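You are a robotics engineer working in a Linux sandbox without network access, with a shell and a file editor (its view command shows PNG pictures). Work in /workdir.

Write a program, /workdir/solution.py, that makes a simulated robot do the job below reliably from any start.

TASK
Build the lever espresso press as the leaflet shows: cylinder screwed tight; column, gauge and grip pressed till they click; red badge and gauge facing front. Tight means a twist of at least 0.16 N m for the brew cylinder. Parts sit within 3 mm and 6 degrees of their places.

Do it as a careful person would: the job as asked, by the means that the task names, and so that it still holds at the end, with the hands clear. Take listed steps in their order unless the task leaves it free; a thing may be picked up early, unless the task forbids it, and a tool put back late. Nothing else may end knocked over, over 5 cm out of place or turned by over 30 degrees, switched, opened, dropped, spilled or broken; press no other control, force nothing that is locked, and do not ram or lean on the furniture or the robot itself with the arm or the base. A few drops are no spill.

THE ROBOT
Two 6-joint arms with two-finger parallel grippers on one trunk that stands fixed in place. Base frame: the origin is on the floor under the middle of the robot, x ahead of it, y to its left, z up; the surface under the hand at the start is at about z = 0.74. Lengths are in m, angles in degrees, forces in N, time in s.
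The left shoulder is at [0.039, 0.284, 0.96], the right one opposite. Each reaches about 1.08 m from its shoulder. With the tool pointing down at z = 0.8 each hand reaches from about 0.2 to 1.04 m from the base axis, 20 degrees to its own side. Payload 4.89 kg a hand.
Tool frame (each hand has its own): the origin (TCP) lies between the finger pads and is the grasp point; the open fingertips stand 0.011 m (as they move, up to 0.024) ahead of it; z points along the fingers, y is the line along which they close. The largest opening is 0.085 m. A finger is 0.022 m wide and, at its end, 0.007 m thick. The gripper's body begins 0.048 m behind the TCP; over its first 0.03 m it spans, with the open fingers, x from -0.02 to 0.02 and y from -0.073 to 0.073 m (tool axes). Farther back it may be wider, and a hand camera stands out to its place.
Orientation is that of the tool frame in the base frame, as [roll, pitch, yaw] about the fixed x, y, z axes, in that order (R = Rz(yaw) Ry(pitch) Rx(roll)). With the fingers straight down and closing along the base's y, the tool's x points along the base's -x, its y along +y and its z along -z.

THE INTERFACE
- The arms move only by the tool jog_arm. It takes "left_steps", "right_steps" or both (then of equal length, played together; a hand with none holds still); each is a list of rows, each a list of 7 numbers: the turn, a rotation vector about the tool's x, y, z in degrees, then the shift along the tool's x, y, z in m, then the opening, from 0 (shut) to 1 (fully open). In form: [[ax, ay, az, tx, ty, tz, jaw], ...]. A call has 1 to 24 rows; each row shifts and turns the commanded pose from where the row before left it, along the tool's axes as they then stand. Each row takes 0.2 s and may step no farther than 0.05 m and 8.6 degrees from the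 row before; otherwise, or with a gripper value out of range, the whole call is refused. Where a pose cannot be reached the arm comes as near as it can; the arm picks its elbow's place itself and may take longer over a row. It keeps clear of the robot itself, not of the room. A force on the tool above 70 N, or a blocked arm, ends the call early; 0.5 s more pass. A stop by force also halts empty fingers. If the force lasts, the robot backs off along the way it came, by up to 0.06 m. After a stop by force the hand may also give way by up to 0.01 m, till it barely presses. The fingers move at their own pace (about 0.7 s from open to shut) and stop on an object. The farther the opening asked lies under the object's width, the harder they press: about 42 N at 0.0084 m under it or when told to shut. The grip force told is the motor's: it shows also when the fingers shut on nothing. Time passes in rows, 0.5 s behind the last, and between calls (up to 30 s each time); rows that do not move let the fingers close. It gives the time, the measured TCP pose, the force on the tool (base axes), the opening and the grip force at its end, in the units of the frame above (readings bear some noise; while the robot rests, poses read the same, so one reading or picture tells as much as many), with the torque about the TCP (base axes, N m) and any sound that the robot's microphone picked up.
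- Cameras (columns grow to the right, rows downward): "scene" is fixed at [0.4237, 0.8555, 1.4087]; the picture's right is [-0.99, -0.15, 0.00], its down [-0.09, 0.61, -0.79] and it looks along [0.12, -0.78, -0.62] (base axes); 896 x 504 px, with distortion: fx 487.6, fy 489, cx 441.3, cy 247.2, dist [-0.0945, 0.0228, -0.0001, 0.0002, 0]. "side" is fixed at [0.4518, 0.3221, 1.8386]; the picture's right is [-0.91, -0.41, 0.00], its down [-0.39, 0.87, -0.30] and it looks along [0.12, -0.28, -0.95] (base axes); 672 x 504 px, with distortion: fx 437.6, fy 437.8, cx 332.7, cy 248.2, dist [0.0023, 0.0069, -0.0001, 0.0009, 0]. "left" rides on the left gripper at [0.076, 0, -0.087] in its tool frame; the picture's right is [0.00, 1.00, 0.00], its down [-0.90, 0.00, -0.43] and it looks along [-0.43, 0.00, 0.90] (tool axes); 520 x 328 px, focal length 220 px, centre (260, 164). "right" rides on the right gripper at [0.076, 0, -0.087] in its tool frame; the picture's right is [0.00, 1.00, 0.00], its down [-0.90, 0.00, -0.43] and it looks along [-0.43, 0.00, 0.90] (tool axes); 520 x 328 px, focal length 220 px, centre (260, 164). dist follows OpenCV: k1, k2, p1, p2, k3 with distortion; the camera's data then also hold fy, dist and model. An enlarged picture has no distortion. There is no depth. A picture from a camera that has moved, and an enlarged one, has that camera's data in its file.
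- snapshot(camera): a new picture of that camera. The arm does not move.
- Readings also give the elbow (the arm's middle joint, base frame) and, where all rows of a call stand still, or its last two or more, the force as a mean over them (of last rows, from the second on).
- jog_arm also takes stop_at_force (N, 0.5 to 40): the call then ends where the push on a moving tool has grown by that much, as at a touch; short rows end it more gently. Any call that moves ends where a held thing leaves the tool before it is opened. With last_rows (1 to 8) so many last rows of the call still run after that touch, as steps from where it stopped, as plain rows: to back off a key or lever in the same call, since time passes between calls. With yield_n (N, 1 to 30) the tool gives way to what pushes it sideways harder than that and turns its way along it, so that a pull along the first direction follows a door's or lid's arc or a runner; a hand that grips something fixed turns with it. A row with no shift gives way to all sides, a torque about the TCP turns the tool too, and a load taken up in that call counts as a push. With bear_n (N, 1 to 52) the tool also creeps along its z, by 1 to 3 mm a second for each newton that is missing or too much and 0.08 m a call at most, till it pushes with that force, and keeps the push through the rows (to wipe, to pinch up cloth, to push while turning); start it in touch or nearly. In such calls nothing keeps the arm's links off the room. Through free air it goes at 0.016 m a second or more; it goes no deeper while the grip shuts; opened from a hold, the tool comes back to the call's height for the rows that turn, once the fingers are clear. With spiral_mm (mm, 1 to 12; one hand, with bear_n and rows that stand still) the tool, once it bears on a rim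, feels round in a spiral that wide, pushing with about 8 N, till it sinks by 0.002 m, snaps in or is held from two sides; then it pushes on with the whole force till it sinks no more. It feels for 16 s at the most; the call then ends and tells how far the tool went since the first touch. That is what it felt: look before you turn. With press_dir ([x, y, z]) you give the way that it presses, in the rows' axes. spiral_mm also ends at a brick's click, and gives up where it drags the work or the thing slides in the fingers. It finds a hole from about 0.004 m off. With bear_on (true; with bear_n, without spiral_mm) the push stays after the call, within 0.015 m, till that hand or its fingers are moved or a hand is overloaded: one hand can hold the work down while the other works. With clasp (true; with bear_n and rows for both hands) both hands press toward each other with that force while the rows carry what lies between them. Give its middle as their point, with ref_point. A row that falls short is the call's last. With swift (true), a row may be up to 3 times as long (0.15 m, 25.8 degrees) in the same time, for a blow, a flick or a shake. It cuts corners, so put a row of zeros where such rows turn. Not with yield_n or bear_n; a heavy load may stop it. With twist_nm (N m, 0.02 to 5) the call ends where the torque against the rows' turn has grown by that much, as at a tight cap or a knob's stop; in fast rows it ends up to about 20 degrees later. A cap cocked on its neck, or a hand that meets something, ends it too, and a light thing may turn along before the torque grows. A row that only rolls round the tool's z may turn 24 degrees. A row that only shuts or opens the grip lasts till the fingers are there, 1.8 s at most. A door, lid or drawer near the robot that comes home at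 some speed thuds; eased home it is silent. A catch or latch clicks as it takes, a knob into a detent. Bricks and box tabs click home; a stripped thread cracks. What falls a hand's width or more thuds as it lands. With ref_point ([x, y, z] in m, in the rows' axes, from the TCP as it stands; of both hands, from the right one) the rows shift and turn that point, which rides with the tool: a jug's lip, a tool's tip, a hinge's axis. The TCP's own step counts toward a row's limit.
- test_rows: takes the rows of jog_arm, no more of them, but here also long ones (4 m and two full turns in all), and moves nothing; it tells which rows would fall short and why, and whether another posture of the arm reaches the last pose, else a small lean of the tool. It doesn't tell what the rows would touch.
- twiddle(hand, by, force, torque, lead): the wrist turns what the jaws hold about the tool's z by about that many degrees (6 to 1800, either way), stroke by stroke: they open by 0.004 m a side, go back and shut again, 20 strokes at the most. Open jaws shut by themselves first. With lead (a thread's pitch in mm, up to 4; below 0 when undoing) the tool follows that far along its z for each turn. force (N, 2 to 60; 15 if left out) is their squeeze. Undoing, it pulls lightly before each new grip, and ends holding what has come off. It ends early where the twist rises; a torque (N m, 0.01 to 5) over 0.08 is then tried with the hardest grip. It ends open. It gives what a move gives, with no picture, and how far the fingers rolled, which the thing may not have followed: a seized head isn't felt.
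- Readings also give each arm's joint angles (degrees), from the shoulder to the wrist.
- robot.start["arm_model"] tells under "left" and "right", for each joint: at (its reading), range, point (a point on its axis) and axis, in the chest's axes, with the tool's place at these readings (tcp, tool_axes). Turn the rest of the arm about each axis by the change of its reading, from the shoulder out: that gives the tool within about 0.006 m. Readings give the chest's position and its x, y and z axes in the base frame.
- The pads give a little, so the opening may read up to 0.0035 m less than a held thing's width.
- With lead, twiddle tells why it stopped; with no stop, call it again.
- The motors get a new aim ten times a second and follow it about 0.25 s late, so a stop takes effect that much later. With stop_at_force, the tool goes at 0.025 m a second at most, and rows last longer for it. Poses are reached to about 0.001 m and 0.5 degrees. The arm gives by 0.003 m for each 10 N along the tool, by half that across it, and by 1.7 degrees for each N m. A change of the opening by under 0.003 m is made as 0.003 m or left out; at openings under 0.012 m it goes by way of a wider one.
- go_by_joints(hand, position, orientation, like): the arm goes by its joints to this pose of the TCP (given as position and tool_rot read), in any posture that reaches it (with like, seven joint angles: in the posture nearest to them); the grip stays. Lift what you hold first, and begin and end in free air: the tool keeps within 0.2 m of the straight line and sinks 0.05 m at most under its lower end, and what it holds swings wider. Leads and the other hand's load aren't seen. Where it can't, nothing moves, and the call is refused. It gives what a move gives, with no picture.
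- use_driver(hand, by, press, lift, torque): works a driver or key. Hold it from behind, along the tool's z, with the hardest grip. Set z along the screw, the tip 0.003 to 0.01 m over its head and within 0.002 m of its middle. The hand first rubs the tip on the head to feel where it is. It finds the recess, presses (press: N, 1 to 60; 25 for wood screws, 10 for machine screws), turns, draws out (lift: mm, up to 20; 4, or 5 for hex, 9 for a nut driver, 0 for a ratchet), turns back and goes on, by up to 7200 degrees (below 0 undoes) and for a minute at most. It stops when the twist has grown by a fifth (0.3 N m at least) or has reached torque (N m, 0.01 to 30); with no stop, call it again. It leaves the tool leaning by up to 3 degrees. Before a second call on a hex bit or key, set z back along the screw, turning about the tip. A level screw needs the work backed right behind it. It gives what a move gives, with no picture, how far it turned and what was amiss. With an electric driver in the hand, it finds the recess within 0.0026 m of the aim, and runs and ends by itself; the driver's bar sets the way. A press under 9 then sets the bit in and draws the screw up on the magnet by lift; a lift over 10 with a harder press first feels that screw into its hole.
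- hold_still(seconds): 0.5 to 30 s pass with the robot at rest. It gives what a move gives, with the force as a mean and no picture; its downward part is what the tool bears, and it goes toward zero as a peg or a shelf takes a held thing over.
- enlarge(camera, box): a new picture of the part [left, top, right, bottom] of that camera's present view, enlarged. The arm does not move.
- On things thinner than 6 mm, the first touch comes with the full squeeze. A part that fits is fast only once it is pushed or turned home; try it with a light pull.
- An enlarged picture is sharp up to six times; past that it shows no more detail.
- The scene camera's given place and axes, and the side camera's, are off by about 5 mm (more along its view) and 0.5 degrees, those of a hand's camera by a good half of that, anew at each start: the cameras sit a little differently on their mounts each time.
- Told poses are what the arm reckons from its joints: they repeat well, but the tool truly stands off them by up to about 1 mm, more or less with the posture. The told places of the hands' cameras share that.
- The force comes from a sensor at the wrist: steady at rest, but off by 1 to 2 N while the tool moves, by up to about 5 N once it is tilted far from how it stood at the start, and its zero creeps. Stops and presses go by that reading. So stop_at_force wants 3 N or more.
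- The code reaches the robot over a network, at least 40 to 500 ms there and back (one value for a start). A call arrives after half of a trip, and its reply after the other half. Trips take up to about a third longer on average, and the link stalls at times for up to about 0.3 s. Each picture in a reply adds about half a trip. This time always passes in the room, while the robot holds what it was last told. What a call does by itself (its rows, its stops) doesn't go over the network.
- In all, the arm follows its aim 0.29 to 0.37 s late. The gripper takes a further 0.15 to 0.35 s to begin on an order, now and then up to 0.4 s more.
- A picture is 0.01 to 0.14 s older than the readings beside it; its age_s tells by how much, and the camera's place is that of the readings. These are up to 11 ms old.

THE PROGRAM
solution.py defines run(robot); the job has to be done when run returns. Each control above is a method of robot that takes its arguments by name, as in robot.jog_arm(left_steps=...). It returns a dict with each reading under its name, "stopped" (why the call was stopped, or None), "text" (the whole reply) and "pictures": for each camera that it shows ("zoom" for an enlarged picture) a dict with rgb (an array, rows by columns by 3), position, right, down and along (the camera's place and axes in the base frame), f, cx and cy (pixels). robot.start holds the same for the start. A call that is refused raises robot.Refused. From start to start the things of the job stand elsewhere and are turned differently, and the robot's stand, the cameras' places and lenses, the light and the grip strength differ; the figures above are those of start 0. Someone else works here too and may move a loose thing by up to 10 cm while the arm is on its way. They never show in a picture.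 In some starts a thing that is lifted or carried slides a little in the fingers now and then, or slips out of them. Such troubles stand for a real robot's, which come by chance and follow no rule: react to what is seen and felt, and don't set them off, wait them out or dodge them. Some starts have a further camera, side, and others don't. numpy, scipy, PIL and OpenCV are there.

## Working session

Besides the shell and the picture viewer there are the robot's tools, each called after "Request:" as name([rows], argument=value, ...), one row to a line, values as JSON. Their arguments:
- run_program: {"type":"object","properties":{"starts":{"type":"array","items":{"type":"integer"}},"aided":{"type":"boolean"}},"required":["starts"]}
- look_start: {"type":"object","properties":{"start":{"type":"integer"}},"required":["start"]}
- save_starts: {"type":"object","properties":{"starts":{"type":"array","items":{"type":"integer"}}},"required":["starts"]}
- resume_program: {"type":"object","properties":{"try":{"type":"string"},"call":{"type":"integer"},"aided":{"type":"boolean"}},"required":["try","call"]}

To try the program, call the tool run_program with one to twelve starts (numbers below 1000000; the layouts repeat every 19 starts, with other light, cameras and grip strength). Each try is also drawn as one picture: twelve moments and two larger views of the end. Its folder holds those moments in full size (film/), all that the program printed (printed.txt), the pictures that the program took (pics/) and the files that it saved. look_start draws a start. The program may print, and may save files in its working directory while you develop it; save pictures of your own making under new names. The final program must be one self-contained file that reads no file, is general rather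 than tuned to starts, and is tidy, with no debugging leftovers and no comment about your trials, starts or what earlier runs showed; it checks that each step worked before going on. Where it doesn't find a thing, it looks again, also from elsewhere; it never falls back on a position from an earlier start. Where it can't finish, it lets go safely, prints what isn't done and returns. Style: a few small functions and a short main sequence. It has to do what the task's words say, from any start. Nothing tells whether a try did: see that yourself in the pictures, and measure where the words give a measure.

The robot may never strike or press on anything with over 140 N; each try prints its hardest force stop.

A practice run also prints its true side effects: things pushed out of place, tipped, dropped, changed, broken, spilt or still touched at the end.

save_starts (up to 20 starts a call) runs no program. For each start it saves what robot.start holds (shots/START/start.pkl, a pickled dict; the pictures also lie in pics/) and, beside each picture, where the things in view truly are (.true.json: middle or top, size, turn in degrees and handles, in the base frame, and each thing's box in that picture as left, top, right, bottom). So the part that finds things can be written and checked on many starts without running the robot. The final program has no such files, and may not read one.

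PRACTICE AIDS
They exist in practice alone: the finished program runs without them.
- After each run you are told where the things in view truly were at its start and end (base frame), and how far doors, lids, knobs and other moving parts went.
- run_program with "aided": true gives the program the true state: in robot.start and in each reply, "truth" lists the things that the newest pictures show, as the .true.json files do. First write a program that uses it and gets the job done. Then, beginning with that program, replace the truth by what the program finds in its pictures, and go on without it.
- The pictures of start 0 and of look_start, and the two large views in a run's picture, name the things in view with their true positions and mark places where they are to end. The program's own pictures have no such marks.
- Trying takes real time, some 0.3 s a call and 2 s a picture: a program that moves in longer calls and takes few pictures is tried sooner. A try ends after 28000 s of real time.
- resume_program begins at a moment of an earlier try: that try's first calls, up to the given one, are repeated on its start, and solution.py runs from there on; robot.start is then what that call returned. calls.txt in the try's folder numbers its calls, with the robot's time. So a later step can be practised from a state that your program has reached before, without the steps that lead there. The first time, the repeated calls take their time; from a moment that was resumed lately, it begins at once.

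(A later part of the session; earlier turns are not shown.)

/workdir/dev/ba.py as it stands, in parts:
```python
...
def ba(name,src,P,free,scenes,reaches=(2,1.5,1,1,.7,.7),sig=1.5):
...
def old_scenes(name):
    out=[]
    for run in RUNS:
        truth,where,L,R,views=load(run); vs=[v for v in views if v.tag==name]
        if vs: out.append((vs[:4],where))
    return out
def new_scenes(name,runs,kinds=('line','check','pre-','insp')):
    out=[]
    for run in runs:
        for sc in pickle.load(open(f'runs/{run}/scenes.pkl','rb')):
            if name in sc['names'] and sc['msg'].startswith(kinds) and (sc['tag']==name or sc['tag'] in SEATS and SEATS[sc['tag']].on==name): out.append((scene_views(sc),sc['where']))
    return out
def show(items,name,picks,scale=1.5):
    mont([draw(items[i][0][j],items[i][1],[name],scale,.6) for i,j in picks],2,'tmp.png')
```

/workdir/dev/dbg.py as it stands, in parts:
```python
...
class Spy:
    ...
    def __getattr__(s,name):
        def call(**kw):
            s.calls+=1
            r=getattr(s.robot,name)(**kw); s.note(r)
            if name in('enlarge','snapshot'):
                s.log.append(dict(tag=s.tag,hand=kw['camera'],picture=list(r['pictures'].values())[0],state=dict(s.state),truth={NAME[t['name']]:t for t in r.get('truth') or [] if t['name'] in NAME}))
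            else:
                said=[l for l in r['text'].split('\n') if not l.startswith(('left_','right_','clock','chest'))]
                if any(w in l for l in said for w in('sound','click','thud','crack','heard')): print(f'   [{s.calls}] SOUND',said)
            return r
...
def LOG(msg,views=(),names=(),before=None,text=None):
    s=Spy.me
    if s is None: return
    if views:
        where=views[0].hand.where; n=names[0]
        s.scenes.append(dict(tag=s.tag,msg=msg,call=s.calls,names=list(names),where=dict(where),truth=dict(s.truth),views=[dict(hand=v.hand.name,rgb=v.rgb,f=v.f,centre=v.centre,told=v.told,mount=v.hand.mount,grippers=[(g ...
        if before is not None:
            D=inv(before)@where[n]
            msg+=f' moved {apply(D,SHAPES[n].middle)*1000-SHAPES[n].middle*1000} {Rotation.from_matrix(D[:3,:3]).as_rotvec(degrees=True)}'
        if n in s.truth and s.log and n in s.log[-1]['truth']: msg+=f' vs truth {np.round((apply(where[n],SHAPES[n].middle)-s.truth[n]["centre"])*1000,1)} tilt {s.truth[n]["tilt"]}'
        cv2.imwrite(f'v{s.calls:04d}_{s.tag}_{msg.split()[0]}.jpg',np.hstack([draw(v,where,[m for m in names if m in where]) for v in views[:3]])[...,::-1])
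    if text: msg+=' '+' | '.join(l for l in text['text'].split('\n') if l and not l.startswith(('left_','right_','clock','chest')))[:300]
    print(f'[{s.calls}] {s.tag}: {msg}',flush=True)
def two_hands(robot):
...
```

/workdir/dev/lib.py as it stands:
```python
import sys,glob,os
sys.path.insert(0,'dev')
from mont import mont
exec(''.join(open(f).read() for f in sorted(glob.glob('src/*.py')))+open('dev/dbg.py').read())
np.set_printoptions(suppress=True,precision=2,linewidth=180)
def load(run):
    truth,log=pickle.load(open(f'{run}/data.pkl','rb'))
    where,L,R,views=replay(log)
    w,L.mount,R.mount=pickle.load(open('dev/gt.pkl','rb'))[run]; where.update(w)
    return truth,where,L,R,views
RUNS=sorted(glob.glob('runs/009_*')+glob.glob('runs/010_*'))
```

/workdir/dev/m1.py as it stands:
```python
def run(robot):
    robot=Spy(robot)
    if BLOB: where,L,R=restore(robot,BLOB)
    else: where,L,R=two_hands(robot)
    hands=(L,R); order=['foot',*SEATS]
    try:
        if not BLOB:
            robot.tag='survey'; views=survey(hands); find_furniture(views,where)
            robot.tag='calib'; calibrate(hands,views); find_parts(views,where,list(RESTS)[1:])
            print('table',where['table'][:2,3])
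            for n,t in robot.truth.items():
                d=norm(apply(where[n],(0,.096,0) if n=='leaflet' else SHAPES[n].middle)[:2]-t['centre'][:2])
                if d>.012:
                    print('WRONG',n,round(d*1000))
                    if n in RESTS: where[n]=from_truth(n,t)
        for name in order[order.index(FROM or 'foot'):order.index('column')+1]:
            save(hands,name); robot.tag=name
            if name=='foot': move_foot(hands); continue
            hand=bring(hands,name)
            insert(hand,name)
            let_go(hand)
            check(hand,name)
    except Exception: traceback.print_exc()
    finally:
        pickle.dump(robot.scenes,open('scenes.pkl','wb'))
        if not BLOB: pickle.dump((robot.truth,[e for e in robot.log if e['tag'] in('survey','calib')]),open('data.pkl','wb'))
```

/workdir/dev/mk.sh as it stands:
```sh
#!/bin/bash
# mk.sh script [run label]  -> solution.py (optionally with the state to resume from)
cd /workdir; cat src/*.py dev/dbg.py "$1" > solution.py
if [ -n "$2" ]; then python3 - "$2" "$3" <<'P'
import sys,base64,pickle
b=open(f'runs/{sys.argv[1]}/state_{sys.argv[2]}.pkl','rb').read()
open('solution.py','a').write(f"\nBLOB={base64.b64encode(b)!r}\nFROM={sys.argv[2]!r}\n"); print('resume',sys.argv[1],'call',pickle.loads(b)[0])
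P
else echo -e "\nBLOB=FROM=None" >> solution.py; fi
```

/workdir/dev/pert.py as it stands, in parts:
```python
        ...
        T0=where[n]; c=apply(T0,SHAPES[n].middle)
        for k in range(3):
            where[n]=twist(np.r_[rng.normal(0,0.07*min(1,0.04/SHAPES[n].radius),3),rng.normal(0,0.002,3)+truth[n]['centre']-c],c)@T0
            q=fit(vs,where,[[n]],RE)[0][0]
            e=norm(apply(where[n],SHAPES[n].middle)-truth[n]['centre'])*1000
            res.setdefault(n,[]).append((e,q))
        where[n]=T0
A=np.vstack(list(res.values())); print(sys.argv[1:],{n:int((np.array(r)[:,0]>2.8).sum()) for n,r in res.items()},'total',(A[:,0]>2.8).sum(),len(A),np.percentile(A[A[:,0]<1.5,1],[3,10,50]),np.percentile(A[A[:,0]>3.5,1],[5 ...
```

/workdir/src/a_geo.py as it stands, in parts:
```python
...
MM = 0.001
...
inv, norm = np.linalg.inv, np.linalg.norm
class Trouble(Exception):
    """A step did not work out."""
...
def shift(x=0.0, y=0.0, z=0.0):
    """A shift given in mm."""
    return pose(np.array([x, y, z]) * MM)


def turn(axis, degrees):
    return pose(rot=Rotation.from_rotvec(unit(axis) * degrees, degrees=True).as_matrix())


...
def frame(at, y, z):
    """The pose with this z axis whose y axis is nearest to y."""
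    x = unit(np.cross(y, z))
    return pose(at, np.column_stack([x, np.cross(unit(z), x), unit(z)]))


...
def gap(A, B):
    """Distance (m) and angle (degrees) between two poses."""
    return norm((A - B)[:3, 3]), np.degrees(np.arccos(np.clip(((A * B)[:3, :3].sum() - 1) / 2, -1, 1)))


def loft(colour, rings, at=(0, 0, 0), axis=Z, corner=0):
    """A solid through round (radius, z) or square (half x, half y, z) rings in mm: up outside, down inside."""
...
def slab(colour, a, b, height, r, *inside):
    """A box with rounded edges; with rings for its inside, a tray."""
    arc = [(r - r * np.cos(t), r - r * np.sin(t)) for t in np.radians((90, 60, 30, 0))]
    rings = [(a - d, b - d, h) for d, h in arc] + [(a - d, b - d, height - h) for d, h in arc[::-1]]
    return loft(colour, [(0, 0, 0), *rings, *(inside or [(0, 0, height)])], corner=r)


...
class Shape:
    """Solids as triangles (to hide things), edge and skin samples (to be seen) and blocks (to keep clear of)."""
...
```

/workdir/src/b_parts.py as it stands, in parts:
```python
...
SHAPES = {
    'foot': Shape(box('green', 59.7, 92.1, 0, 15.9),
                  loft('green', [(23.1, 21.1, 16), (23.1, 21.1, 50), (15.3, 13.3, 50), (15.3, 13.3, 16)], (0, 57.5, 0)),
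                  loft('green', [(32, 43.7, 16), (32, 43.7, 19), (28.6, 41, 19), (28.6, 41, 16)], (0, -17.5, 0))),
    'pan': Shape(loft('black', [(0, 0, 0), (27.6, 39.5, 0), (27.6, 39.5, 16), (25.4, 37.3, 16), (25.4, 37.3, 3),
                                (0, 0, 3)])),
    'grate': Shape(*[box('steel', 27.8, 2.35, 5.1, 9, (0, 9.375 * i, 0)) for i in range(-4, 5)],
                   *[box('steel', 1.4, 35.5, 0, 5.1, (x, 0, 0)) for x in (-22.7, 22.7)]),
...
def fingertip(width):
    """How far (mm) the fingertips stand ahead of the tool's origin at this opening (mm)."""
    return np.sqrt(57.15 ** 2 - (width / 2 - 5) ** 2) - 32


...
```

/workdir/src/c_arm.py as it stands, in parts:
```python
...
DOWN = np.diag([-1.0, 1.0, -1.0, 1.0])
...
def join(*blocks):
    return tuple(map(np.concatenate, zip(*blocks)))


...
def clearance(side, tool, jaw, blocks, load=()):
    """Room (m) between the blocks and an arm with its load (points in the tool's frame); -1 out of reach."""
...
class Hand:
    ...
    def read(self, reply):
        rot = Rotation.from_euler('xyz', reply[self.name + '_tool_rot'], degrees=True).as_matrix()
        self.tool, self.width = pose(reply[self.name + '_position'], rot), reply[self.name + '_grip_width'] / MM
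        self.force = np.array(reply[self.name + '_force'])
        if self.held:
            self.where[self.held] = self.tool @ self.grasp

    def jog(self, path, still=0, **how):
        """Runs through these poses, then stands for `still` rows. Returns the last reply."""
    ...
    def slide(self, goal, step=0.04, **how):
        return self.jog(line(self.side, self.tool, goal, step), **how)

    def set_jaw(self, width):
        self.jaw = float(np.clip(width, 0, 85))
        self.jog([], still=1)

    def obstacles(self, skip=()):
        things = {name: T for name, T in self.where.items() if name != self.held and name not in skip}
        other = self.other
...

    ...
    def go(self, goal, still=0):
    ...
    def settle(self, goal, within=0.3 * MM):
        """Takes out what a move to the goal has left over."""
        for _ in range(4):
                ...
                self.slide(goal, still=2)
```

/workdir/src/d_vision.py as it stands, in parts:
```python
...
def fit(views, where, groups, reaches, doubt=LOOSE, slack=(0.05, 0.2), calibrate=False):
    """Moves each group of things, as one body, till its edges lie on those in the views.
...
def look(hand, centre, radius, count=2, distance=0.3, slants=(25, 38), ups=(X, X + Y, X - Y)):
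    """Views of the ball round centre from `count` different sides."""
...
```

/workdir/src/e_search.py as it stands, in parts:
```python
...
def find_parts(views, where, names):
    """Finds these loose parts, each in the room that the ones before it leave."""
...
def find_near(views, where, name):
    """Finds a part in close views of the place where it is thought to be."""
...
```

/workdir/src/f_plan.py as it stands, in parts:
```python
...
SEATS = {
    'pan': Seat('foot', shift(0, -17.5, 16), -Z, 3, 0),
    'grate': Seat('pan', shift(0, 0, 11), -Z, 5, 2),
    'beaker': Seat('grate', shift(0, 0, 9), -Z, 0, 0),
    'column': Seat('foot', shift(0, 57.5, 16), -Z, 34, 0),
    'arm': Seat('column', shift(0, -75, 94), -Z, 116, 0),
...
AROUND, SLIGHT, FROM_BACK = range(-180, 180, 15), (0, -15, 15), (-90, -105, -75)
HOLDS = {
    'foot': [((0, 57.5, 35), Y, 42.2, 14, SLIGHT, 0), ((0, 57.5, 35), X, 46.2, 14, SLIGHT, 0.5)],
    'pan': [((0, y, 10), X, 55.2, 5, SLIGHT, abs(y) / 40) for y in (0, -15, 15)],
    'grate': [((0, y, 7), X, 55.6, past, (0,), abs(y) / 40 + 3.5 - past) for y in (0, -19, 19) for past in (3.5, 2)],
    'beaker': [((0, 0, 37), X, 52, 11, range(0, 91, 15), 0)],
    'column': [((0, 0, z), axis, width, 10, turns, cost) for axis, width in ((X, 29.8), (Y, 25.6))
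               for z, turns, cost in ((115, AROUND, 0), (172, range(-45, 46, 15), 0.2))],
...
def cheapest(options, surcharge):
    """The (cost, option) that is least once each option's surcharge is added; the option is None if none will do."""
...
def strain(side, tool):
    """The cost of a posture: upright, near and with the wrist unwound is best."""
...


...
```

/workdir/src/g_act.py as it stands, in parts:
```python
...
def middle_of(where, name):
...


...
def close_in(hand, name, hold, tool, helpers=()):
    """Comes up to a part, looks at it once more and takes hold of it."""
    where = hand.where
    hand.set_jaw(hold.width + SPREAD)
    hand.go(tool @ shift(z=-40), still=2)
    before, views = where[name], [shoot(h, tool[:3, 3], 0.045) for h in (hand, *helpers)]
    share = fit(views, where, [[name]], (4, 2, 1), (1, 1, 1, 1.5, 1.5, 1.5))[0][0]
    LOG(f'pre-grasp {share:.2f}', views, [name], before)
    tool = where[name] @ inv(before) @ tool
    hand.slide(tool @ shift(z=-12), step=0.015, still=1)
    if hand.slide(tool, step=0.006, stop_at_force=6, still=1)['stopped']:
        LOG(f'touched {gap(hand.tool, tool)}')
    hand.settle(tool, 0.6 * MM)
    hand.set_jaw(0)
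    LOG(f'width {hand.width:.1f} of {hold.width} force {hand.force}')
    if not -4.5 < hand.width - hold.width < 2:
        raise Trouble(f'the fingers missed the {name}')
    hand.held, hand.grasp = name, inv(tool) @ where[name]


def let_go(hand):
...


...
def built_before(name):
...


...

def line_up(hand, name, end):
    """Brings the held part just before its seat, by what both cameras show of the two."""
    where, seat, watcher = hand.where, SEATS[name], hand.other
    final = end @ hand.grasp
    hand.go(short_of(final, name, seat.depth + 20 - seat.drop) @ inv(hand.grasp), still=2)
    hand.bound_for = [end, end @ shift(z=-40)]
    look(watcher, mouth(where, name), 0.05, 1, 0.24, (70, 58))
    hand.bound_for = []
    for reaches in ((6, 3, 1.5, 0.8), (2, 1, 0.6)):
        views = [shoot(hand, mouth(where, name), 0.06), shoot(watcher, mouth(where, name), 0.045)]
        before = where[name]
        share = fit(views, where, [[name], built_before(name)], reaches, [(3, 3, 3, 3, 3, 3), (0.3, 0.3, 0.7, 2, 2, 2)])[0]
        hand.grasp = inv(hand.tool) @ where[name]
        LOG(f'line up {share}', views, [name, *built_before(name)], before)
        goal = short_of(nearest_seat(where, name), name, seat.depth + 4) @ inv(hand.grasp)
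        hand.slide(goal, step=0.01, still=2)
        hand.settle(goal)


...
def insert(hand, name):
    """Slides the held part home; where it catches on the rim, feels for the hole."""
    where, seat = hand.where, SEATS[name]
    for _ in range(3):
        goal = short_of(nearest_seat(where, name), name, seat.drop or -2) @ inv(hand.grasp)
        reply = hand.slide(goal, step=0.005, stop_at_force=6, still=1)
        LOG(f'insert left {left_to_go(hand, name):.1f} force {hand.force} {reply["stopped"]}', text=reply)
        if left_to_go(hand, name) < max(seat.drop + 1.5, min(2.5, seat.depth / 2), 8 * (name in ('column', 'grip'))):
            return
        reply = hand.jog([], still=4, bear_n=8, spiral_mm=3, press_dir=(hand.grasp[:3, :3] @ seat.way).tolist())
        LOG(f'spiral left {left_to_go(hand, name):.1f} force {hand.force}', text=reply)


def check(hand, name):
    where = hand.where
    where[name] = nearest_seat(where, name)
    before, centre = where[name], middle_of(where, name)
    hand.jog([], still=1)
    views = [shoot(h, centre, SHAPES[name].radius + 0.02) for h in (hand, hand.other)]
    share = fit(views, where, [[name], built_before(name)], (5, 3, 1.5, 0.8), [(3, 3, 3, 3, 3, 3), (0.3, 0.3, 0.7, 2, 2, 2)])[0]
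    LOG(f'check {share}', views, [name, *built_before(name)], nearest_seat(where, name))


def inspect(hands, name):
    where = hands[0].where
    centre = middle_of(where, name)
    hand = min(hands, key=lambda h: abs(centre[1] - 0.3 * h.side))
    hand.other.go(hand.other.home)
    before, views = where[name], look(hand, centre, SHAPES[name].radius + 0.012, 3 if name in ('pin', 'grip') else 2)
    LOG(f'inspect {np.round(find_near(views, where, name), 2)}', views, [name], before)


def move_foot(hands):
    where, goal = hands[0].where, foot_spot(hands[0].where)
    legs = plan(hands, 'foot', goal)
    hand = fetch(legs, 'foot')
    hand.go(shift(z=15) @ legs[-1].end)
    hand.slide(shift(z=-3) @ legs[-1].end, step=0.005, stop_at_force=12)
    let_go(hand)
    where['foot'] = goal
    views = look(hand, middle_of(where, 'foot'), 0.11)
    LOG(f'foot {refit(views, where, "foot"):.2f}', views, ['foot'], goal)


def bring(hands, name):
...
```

View /workdir/tmp.png

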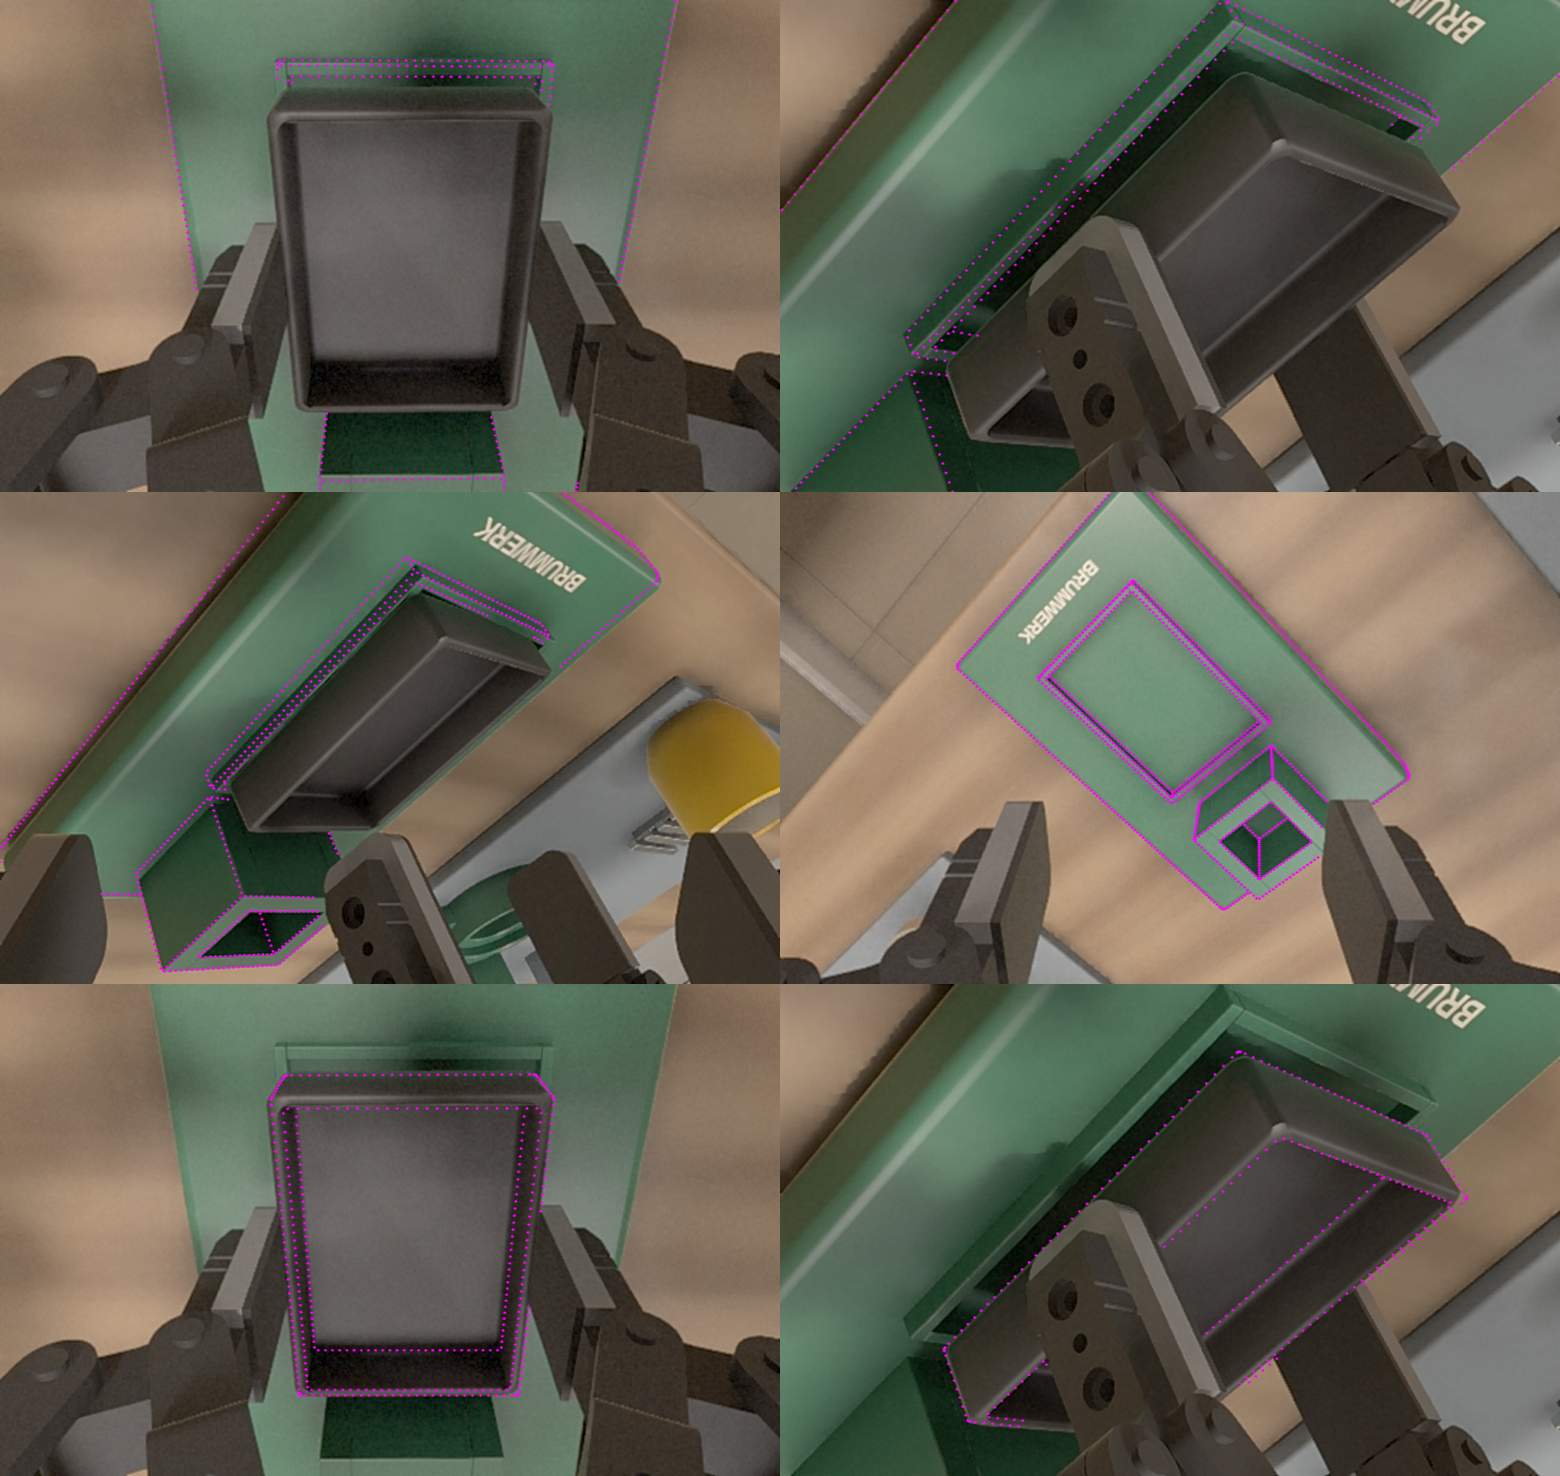

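```bash
cd /workdir && python3 - <<'E'
s=open('src/b_parts.py').read()
i=s.index("    'foot': Shape("); j=s.index("    'grate': Shape(")
s=s[:i]+"""    'foot': Shape(slab('green', 60, 92.5, 16, 2.5),
                  loft('green', [(23.2, 21.1, 16), (23.2, 21.1, 50), (15.3, 13.3, 50), (15.3, 13.3, 16)], (0, 57.5, 0)),
                  loft('green', [(31.5, 43.6, 16), (31.5, 43.6, 21.3), (29.1, 41.1, 21.3), (29.1, 41.1, 16)], (0, -17.5, 0))),
    'pan': Shape(slab('black', 28, 40, 16, 1, (25.6, 37.7, 16), (25.6, 37.7, 2.2), (0, 0, 2.2))),
"""+s[j:]
open('src/b_parts.py','w').write(s)
s=open('src/f_plan.py').read()
s=s.replace("shift(0, -17.5, 16), -Z, 3, 0)","shift(0, -17.5, 16), -Z, 5, 0)").replace("((0, y, 10), X, 55.2, 5, SLIGHT","((0, y, 11), X, 56, 4, SLIGHT").replace("X, 55.6, past","X, 56, past").replace("(X, 29.8), (Y, 25.6)","(X, 30), (Y, 26)").replace("(0, 0, 37), X, 52,","(0, 0, 37), X, 51.5,")
open('src/f_plan.py','w').write(s)
s=open('src/g_act.py').read()
s=s.replace("""        share = fit(views, where, [[name], built_before(name)], reaches, [(3, 3, 3, 3, 3, 3), (0.3, 0.3, 0.7, 2, 2, 2)])[0]
""","""        share = fit_both(views, where, name, reaches)
""")
s=s.replace("""    share = fit(views, where, [[name], built_before(name)], (5, 3, 1.5, 0.8), [(3, 3, 3, 3, 3, 3), (0.3, 0.3, 0.7, 2, 2, 2)])[0]
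""","""    share = fit_both(views, where, name, (5, 3, 1.5, 0.8))
""")
s=s.replace("def line_up(",'''def fit_both(views, where, name, reaches):
    """Fits a part and what has been built before it, which can only slide on the table."""
    doubts = [(3, 3, 3, 3, 3, 3), (0.01, 0.01, 0.3, 0.5, 0.5, 0.02)]
    return fit(views, where, [[name], built_before(name)], reaches, doubts, (0.15, 0.5))[0]


def line_up(''')
s=s.replace("8 * (name in ('column', 'grip'))","5.5 * (name in ('column', 'grip', 'gauge', 'cylinder'))")
s+='''

def clicked(reply):
    return 'click' in reply['text']


def bear_down(hand, way):
    """Presses along `way` (base frame), harder and harder, till it clicks."""
    for force in (15, 28, 40, 50):
        reply = hand.jog([], still=4, bear_n=force, press_dir=(way @ hand.tool[:3, :3]).tolist())
        LOG(f'bear {force} z {hand.tool[2, 3] / MM:.1f} force {hand.force}', text=reply)
        if clicked(reply):
            return True
    return False


def tool_for(hand, poses):
    """The easiest of these poses that a hand with shut fingers can take."""
    blocks = hand.obstacles()
    return cheapest([(strain(hand.side, T), T) for T in poses],
                    lambda T: 0 if clearance(hand.side, T, 0, blocks) > 1.5 * MM else np.inf)[1]


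def press_column(hand):
    top = hand.where['column'] @ shift(z=210 + 4 + fingertip(0))
    tool = tool_for(hand, [top @ turn(Z, a) @ DOWN for a in (0, 180)])
    hand.go(shift(z=15) @ tool)
    hand.set_jaw(0)
    hand.slide(tool, still=1)
    hand.settle(tool, 0.7 * MM)
    hand.slide(shift(z=-8) @ tool, step=0.004, stop_at_force=4)
    bear_down(hand, -Z)
    hand.slide(shift(z=35) @ hand.tool, step=0.015)


def screw(hand):
    where = hand.where
    for stroke in range(14):
        z = hand.tool[2, 3]
        hand.held = None
        hand.set_jaw(60)
        axis = where['cylinder']
        side = np.sign(hand.tool[:3, 1] @ where['arm'][:3, 0])
        start = frame((*axis[:2, 3], z), side * where['arm'][:3, 0], -Z) @ turn(Z, -45)
        hand.slide(start, still=1)
        hand.settle(start, 0.6 * MM)
        hand.set_jaw(0)
        m0 = hand.robot.state[hand.name + '_moment']
        reply = hand.jog([hand.tool @ turn(Z, a) for a in range(5, 91, 5)], bear_n=5, twist_nm=0.12)
        LOG(f'stroke {gap(start, hand.tool)[1]:.0f} z {z / MM:.1f} -> {hand.tool[2, 3] / MM:.1f} force {hand.force} moment {m0} {reply[hand.name + "_moment"]} cyl', text=reply)
        if reply['stopped']:
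            break
'''
open('src/g_act.py','w').write(s)
s=open('dev/dbg.py').read()
s=s.replace("if text: msg+=' '+' | '.join(l for l in text['text'].split('\\n') if l and not l.startswith(('left_','right_','clock','chest')))[:300]","if text: msg+=' '+' | '.join(l.split('; the commanded')[0].replace('the force on the tool changed by as much as was asked','force') for l in text['text'].split('\\n') if l and not l.startswith(('left_','right_','clock','chest')) and 'joints allow' not in l)[:200]")
s=s.replace("said=[l for l in r['text'].split('\\n') if not l.startswith(('left_','right_','clock','chest'))]","said=[l for l in r['text'].split('\\n') if not l.startswith(('left_','right_','clock','chest')) and 'joints allow' not in l]")
open('dev/dbg.py','w').write(s)
s=open('src/g_act.py').read().replace(""" force {hand.force} {reply["stopped"]}', text""",""" force {hand.force}', text"""); open('src/g_act.py','w').write(s)
s=open('dev/m1.py').read()
s=s.replace("order.index('column')+1","order.index('cylinder')+1").replace("""            let_go(hand)
""","""            if name=='cylinder': screw(hand)
            let_go(hand)
            if name=='column': press_column(hand)
""")
open('dev/m1.py','w').write(s)
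E
bash dev/mk.sh dev/m1.py
```

```text
(no output)
```

Request:
run_program(starts=[1], aided=true)

```text
start 1: the program ran to its end; ended at 270 s after 130 calls; force stops 0; side effects: none; picture: runs/012_start1/film.png
truly, at the start (base frame, m): press foot middle [0.774, 0.033, 0.765], turned 42.0 degrees; drip pan middle [0.616, 0.45, 0.757], turned 6.0 degrees; drip grate middle [0.597, 0.318, 0.753], turned -90.0 degrees; enamel beaker middle [0.56, 0.217, 0.774], turned 75.0 degrees; brew arm middle [0.735, 0.244, 0.766], turned -61.0 degrees; press basket middle [0.607, -0.157, 0.764], turned 61.0 degrees; shower plate middle [0.614, -0.247, 0.753], turned -89.0 degrees; heat sleeve middle [0.703, -0.163, 0.764], turned -89.0 degrees; piston middle [0.69, -0.243, 0.782], turned 96.0 degrees; lever middle [0.772, -0.234, 0.759], turned 1.0 degrees; hinge pin middle [0.826, -0.308, 0.758], turned -179.0 degrees; column middle [0.835, 0.394, 0.763], turned -31.0 degrees; brew cylinder middle [0.638, -0.344, 0.777], turned -53.0 degrees; pressure gauge middle [0.796, -0.361, 0.758], turned 8.0 degrees; lever grip middle [0.824, -0.186, 0.762], turned 1.0 degrees; lever board middle [0.714, -0.251, 0.749], turned -89.0 degrees
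truly, at the end (base frame, m): press foot middle [0.605, 0.034, 0.765], turned -90.0 degrees; drip pan middle [0.587, 0.034, 0.766], turned -90.0 degrees; drip grate middle [0.665, 0.327, 0.753], turned -91.0 degrees; enamel beaker middle [0.56, 0.217, 0.774], turned 75.0 degrees; brew arm middle [0.735, 0.244, 0.766], turned -61.0 degrees; press basket middle [0.607, -0.157, 0.764], turned 61.0 degrees; shower plate middle [0.614, -0.247, 0.753], turned -89.0 degrees; heat sleeve middle [0.703, -0.163, 0.764], turned -89.0 degrees; piston middle [0.69, -0.243, 0.782], turned 96.0 degrees; lever middle [0.772, -0.234, 0.759], turned 1.0 degrees; hinge pin middle [0.826, -0.308, 0.758], turned -179.0 degrees; column middle [0.835, 0.394, 0.763], turned -31.0 degrees; brew cylinder middle [0.638, -0.344, 0.777], turned -53.0 degrees; pressure gauge middle [0.796, -0.361, 0.758], turned 8.0 degrees; lever grip middle [0.824, -0.186, 0.762], turned 1.0 degrees; frame board middle [0.682, 0.318, 0.757], turned -90.0 degrees
table [0.88 0.01]
[60] foot: pre-grasp 0.63 moved [ 0.29 -0.26  0.44] [-0.49  0.21  0.4 ] vs truth [ 0.2 -0.1  0.9] tilt 0
[67] foot: width 42.4 of 42.2 force [-2.2  0.3  4.5]
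[78] foot: foot 0.73 moved [0.89 0.37 0.03] [-0.    0.   -0.23] vs truth [-0.6  0.3  0. ] tilt 0
[83] pan: inspect [0.6  0.64] moved [-0.96 -1.47  4.41] [11.53 -1.96  2.86] vs truth [-0.6 -0.6 -0.7] tilt 12
[83] pan: plan left(10,0)
[87] pan: pre-grasp 0.64 moved [-0.42  0.49  0.58] [ 0.34 -0.96 -0.65] vs truth [-0.1 -0.9 -0.1] tilt 12
[90] pan: width 55.9 of 56 force [0.  0.4 0.7]
[98] pan: line up [0.61 0.63] moved [ 0.81 -2.05 -1.78] [ 1.16 -1.76  0.09] vs truth [ 0.8  1.1 -1.6] tilt 2
[101] pan: line up [0.63 0.68] moved [ 0.12 -0.08 -0.05] [-0.19 -0.18 -0.09] vs truth [ 0.3  0.7 -2.2] tilt 1
[107] pan: insert left 4.1 force [ 0.7  0.8 -0.6] stopped in row 3 (left hand): force
[108] pan: spiral left -0.4 force [ 3.2 -6.6  0.9] the left tool went since the first touch: [-0.001, 0.0014, -0.0009]
[109] pan: insert left -0.1 force [ 2.7 -1.6  4.2] 
[114] pan: check [0.63 0.53] moved [ 0.59 -0.59 -0.24] [-0.33 -0.56 -0.54] vs truth [ 1.2 -0.2 -2.2] tilt 0
[119] grate: inspect [0.85 0.79] moved [-0.24 -0.68 -2.11] [-0.15  0.36 -0.07] vs truth [ 0.1 -0.8  0. ] tilt 0
[119] grate: plan left(0,1)
[123] grate: pre-grasp 0.17 moved [ 0.4  -1.76  0.94] [-0.2  -0.62 -0.82] vs truth [-66.1  -9.4   1. ] tilt 0
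[130] grate: width 0.0 of 56 force [0.1 0.1 0. ]
Traceback (most recent call last):
  File "solution.py", line 1283, in run
    hand=bring(hands,name)
  File "solution.py", line 1128, in bring
    hand = fetch(legs, name)
  File "solution.py", line 1018, in fetch
    close_in(hand, name, hold, start)
    ~~~~~~~~^^^^^^^^^^^^^^^^^^^^^^^^^
  File "solution.py", line 1004, in close_in
    raise Trouble(f'the fingers missed the {name}')
<run_path>.Trouble: the fingers missed the grate
```

```bash
cd /workdir && grep -vE "pre-grasp|inspect|plan " runs/012_start1/printed.txt | cut -c1-200
```

```text
table [0.88 0.01]
[67] foot: width 42.4 of 42.2 force [-2.2  0.3  4.5]
[78] foot: foot 0.73 moved [0.89 0.37 0.03] [-0.    0.   -0.23] vs truth [-0.6  0.3  0. ] tilt 0
[90] pan: width 55.9 of 56 force [0.  0.4 0.7]
[98] pan: line up [0.61 0.63] moved [ 0.81 -2.05 -1.78] [ 1.16 -1.76  0.09] vs truth [ 0.8  1.1 -1.6] tilt 2
[101] pan: line up [0.63 0.68] moved [ 0.12 -0.08 -0.05] [-0.19 -0.18 -0.09] vs truth [ 0.3  0.7 -2.2] tilt 1
[107] pan: insert left 4.1 force [ 0.7  0.8 -0.6] stopped in row 3 (left hand): force
[108] pan: spiral left -0.4 force [ 3.2 -6.6  0.9] the left tool went since the first touch: [-0.001, 0.0014, -0.0009]
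[109] pan: insert left -0.1 force [ 2.7 -1.6  4.2] 
[114] pan: check [0.63 0.53] moved [ 0.59 -0.59 -0.24] [-0.33 -0.56 -0.54] vs truth [ 1.2 -0.2 -2.2] tilt 0
[130] grate: width 0.0 of 56 force [0.1 0.1 0. ]
Traceback (most recent call last):
  File "solution.py", line 1283, in run
    hand=bring(hands,name)
  File "solution.py", line 1128, in bring
    hand = fetch(legs, name)
  File "solution.py", line 1018, in fetch
    close_in(hand, name, hold, start)
    ~~~~~~~~^^^^^^^^^^^^^^^^^^^^^^^^^
  File "solution.py", line 1004, in close_in
    raise Trouble(f'the fingers missed the {name}')
<run_path>.Trouble: the fingers missed the grate
```

```bash
cd /workdir && cat > dev/t.py <<'E'
exec(open('dev/ba.py').read())
src="""Shape(slab('green', a, b, h, r), loft('green', [(sa, sb, h), (sa, sb, 50), (ia, ib, 50), (ia, ib, h)], (0, sy, 0)),
 loft('green', [(fa, fb, h), (fa, fb, fh), (ga, gb, fh), (ga, gb, fl), (0,0,fl)], (0, fy, 0)))"""
for h,fh,r in((16,21.3,2.5),(18,23,4),(18,21,4)):
    P=dict(a=60,b=92.5,h=h,r=r,sa=23.1,sb=21.1,ia=15.3,ib=13.3,sy=57.5,fa=31.5,fb=43.6,ga=29.1,gb=41.1,fh=fh,fy=-17.5,fl=h+.3)
    sc=new_scenes('foot',['012_start1'],('line','check','pre','foot'))+old_scenes('foot')
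    P,items=ba('foot',src,P,[k for k in P if k not in('a','b')],sc)
    print(np.round([w['foot'][2,3]*1000-740 for v,w in items],1))
sc=pickle.load(open('runs/012_start1/scenes.pkl','rb'))
print([(s['msg'][:8],s['truth']['pan']['foot_top_z']) for s in sc if s['tag']=='pan'])
show(items,'foot',[(2,0),(2,1),(4,0),(4,1)])
E
export OMP_NUM_THREADS=1 OPENBLAS_NUM_THREADS=1; python3 dev/t.py
```

```text
foot share 0.76 16 h=18.09(0.08) r=4.01(0.12) sa=23.17(0.03) sb=21.15(0.03) ia=15.29(0.04) ib=13.25(0.03) sy=57.60(0.05) fa=31.40(0.03) fb=43.54(0.04) ga=28.93(0.03) gb=40.92(0.03) fh=22.67(0.07) fy=-17.52(0.04) fl=18.00(0.10)
[ 0.1 -0.6 -0.1 -0.1 -0.  -0.2 -0.5 -0.8 -1.3 -0.1 -0.3 -0.2 -0.2 -0.3 -2.2  0.2]
foot share 0.76 16 h=18.13(0.08) r=4.04(0.12) sa=23.17(0.03) sb=21.16(0.03) ia=15.29(0.04) ib=13.25(0.03) sy=57.59(0.05) fa=31.40(0.03) fb=43.54(0.04) ga=28.93(0.03) gb=40.92(0.03) fh=22.70(0.07) fy=-17.53(0.04) fl=18.04(0.10)
[ 0.1 -0.6 -0.2 -0.1  0.  -0.1 -0.5 -0.8 -1.3 -0.1 -0.3 -0.1 -0.2 -0.3 -2.2  0.2]
foot share 0.75 16 h=18.15(0.08) r=4.07(0.12) sa=23.17(0.03) sb=21.16(0.03) ia=15.29(0.04) ib=13.25(0.03) sy=57.59(0.05) fa=31.40(0.03) fb=43.52(0.04) ga=28.94(0.03) gb=40.94(0.03) fh=22.66(0.07) fy=-17.52(0.04) fl=18.00(0.10)
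[ 0.1 -0.6 -0.1 -0.4  0.  -0.1 -0.4 -0.7 -1.3 -0.  -0.3 -0.1 -0.1 -0.2 -2.2  0.2]
[('inspect ', [0.74, 0.773]), ('pre-gras', [0.74, 0.773]), ('line up ', [0.779, 0.799]), ('line up ', [0.766, 0.783]), ('check [0', [0.758, 0.774])]
```

View /workdir/tmp.png

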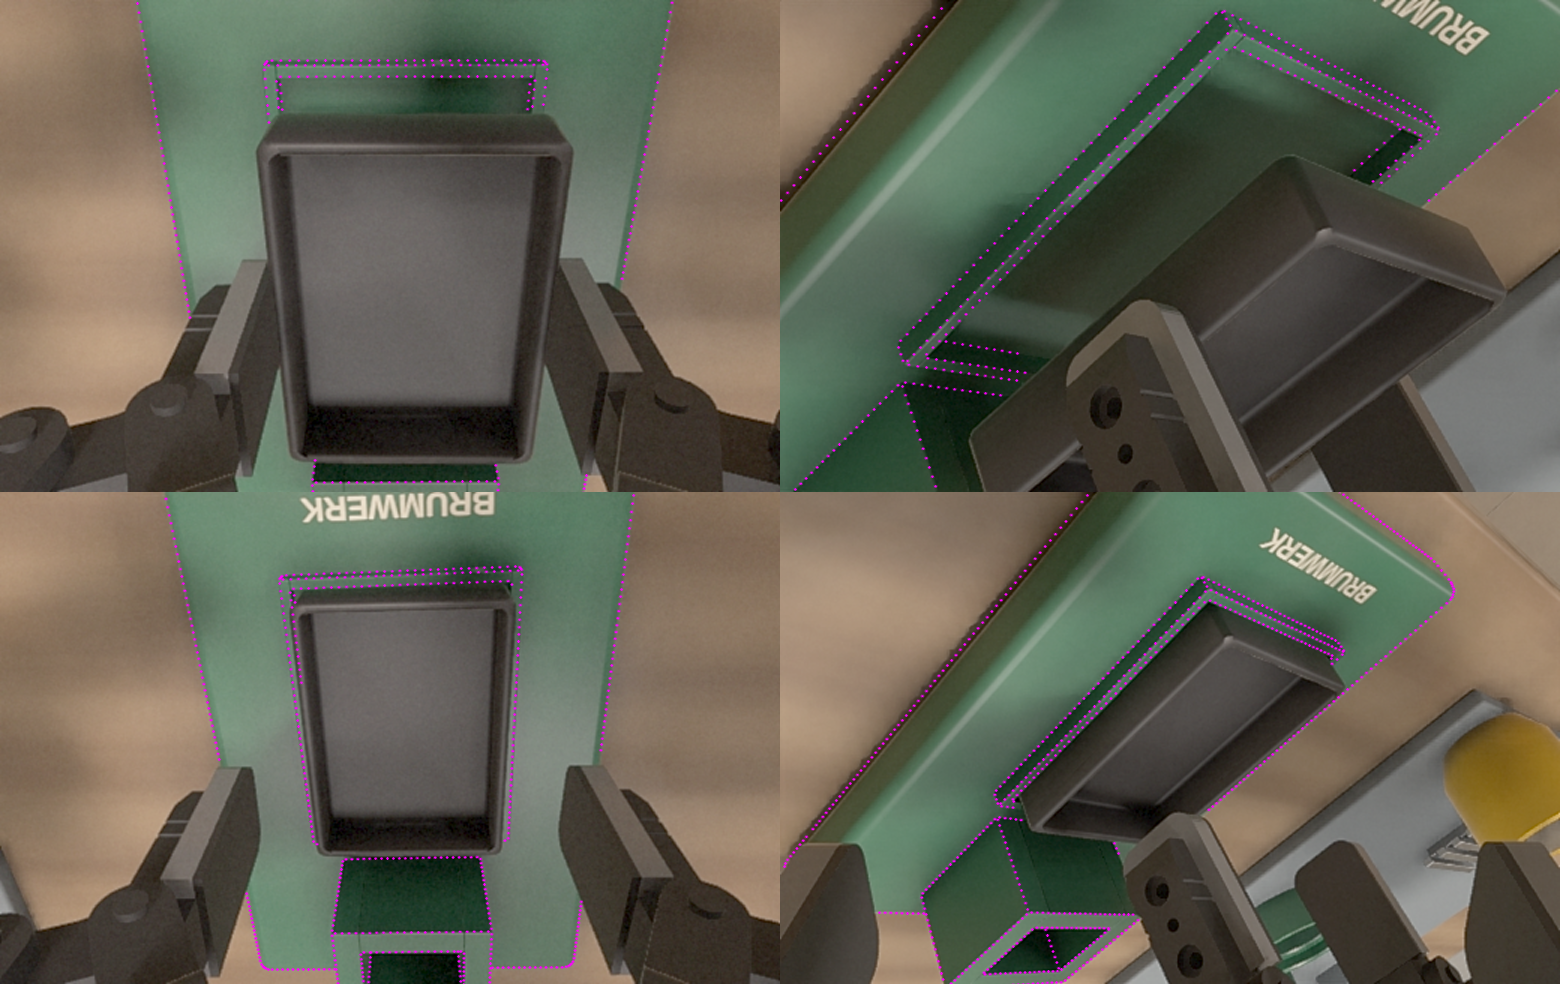

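```bash
cd /workdir && python3 - <<'E'
s=open('src/b_parts.py').read()
i=s.index("    'foot': Shape("); j=s.index("    'pan': Shape(")
s=s[:i]+"""    'foot': Shape(slab('green', 60, 92.5, 18, 4),
                  loft('green', [(23.2, 21.2, 18), (23.2, 21.2, 50), (15.3, 13.3, 50), (15.3, 13.3, 18)], (0, 57.5, 0)),
                  loft('green', [(31.4, 43.5, 18), (31.4, 43.5, 22.7), (28.9, 40.9, 22.7), (28.9, 40.9, 18)], (0, -17.5, 0))),
"""+s[j:]
open('src/b_parts.py','w').write(s)
s=open('src/f_plan.py').read()
s=s.replace("shift(0, -17.5, 16)","shift(0, -17.5, 18)").replace("shift(0, 57.5, 16), -Z, 34","shift(0, 57.5, 18), -Z, 32").replace("((0, 57.5, 35), Y, 42.2, 14","((0, 57.5, 36), Y, 42.4, 13").replace("((0, 57.5, 35), X, 46.2, 14","((0, 57.5, 36), X, 46.4, 13")
open('src/f_plan.py','w').write(s)
s=open('src/g_act.py').read()
s=s.replace("""    tool = where[name] @ inv(before) @ tool
""","""    if share < 0.4:
        where[name] = before
        raise Trouble(f'the {name} is not where it was')
    tool = where[name] @ inv(before) @ tool
""")
i=s.index("def inspect("); j=s.index("def move_foot")
s=s[:i]+'''def inspect(hands, name, wide=False):
    """Looks for a part close to where it is thought to be, or wide round there. Tells whether it showed."""
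    where = hands[0].where
    before, centre = where[name], middle_of(where, name)
    hand = min(hands, key=lambda h: abs(centre[1] - 0.3 * h.side))
    hand.other.go(hand.other.home)
    if wide:
        views = look(hand, centre, 0.17, 3, 0.38, (20, 30))
        find_parts(views, where, [name])
        return LOG('wide', views, [name], before)
    views = look(hand, centre, SHAPES[name].radius + 0.012, 3 if name in ('pin', 'grip') else 2)
    share, colours = find_near(views, where, name)
    LOG(f'inspect {share:.2f} {colours:.2f}', views, [name], before)
    if share < 0.5:
        where[name] = before
    return share >= 0.5


def locate(hands, name):
    if not inspect(hands, name):
        inspect(hands, name, wide=True)
        if not inspect(hands, name):
            raise Trouble(f'the {name} was not found')


'''+s[j:]
s=s.replace("    inspect(hands, name)\n    legs","    locate(hands, name)\n    legs")
open('src/g_act.py','w').write(s)
s=open('dev/m1.py').read()
s=s.replace("            hand=bring(hands,name)\n","""            for k in range(3):
                try: hand=bring(hands,name); break
                except Trouble as t:
                    LOG(f'TROUBLE {t}')
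                    if k==2: raise
                    for h in hands:
                        if h.width<2 or not h.held: h.held=None; h.set_jaw(max(h.width+10,60)); h.slide(shift(z=40)@h.tool)
""")
open('dev/m1.py','w').write(s)
E
bash dev/mk.sh dev/m1.py
```

```text
(no output)
```

Request:
run_program(starts=[1], aided=true)

```text
start 1: the program ran to its end; ended at 660 s after 377 calls; force stops 1, the hardest at 84 N; side effects: press basket is still touched; picture: runs/013_start1/film.png
truly, at the start (base frame, m): press foot middle [0.774, 0.033, 0.765], turned 42.0 degrees; drip pan middle [0.616, 0.45, 0.757], turned 6.0 degrees; drip grate middle [0.597, 0.318, 0.753], turned -90.0 degrees; enamel beaker middle [0.56, 0.217, 0.774], turned 75.0 degrees; brew arm middle [0.735, 0.244, 0.766], turned -61.0 degrees; press basket middle [0.607, -0.157, 0.764], turned 61.0 degrees; shower plate middle [0.614, -0.247, 0.753], turned -89.0 degrees; heat sleeve middle [0.703, -0.163, 0.764], turned -89.0 degrees; piston middle [0.69, -0.243, 0.782], turned 96.0 degrees; lever middle [0.772, -0.234, 0.759], turned 1.0 degrees; hinge pin middle [0.826, -0.308, 0.758], turned -179.0 degrees; column middle [0.835, 0.394, 0.763], turned -31.0 degrees; brew cylinder middle [0.638, -0.344, 0.777], turned -53.0 degrees; pressure gauge middle [0.796, -0.361, 0.758], turned 8.0 degrees; lever grip middle [0.824, -0.186, 0.762], turned 1.0 degrees; lever board middle [0.714, -0.251, 0.749], turned -89.0 degrees
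truly, at the end (base frame, m): press foot middle [0.592, 0.044, 0.765], turned -95.0 degrees; drip pan middle [0.575, 0.046, 0.766], turned -95.0 degrees; drip grate middle [0.574, 0.047, 0.773], turned -95.0 degrees; enamel beaker middle [0.567, 0.145, 0.765], turned 23.0 degrees; brew arm middle [0.604, 0.028, 0.869], turned -95.0 degrees; press basket middle [0.377, -0.351, 1.051], turned 51.0 degrees; shower plate middle [0.614, -0.247, 0.753], turned -89.0 degrees; heat sleeve middle [0.703, -0.163, 0.764], turned -89.0 degrees; piston middle [0.69, -0.243, 0.782], turned 96.0 degrees; lever middle [0.772, -0.234, 0.759], turned 1.0 degrees; hinge pin middle [0.826, -0.308, 0.758], turned -179.0 degrees; column middle [0.65, 0.04, 0.863], turned -95.0 degrees; brew cylinder middle [0.638, -0.344, 0.777], turned -53.0 degrees; pressure gauge middle [0.796, -0.361, 0.758], turned 8.0 degrees; lever grip middle [0.824, -0.186, 0.762], turned 1.0 degrees; frame board middle [0.682, 0.318, 0.757], turned -90.0 degrees
.16 -0.  ] vs truth [-0.3  0.3  0.2] tilt 0
[308] arm: line up [0.71 0.68] moved [-0.    0.29 -0.04] [ 0.06  0.13 -0.1 ] vs truth [-0.4  0.6 -0.4] tilt 0
[314] arm: insert left 103.0 force [ 0.9  0.5 -4. ] stopped in row 6 (left hand): force
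[315] arm: spiral left 101.6 force [ 1.1  0.9 -2.5] the left tool went since the first touch: [-0.0003, 0.0, -0.0005] | stopped in row 4 (left hand): it sank and bears again, or is held from two sides
[316] arm: insert left 101.7 force [ 0.6  0.8 -2.5] stopped in row 3 (left hand): force
[317] arm: spiral left 99.6 force [ 0.5 -2.3  4.8] the left tool went since the first touch: [-0.0004, 0.0002, -0.0018]
[318] arm: insert left 99.6 force [ 0.3  1.1 -1.3] stopped in row 2 (left hand): force
[319] arm: spiral left 93.8 force [-2.9  0.5  5.5] the left tool went since the first touch: [-0.0012, -0.0012, -0.0052]
[324] arm: check [0.15 0.53] moved [-1.98 -0.76 -7.68] [-0.38  0.53  1.75] vs truth [   1.6    4.6 -112.1] tilt 6
[329] basket: inspect 0.72 0.71 moved [-0.14  0.03  0.29] [-0.07  0.73 -0.81] vs truth [-0.3  0.2  0.4] tilt 0
[329] basket: plan right(0,1)
[333] basket: pre-grasp 0.71 moved [-0.34 -0.42 -0.  ] [-0.12  0.08 -0.  ] vs truth [0.  0.6 0.4] tilt 0
[336] basket: width 48.8 of 49.4 force [0.2 0.2 0.5]
[340] basket: TROUBLE the right hand was stopped on its way
[347] basket: inspect 0.00 0.00 moved [302.79 303.16 144.71] [  5.27   0.62 -30.45] vs truth [ 4.1  0.2 -0.2] tilt 14
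[352] basket: wide moved [  -7.81  -97.62 -171.14] [ 16.73  -6.42 118.13] vs truth [ 193.5  498.4 -274.9] tilt 14
[357] basket: inspect 0.00 0.00 moved [ 280.18 -453.45  273.15] [ -16.28   -3.32 -148.17] vs truth [4.2 0.3 0.3] tilt 15
[357] basket: TROUBLE the basket was not found
[364] basket: inspect 0.00 0.00 moved [ 280.09 -453.97  273.01] [ -16.61   -3.83 -148.1 ] vs truth [ 2.8 -0.1 -0.9] tilt 15
[371] basket: wide moved [-3.28  0.31 -0.59] [ 29.77   9.18 131.41] vs truth [ 190.7  500.9 -276.1] tilt 14
[377] basket: inspect 0.00 0.00 moved [-413.77  203.67  385.99] [ 6.57 15.43 75.21] vs truth [ 3.1  0.9 -0.5] tilt 14
[377] basket: TROUBLE the basket was not found
Traceback (most recent call last):
  File "solution.py", line 1303, in run
    try: hand=bring(hands,name); break
              ~~~~~^^^^^^^^^^^^
  File "solution.py", line 1144, in bring
    locate(hands, name)
    ~~~~~~^^^^^^^^^^^^^
  File "solution.py", line 1127, in locate
    raise Trouble(f'the {name} was not found')
<run_path>.Trouble: the basket was not found
```

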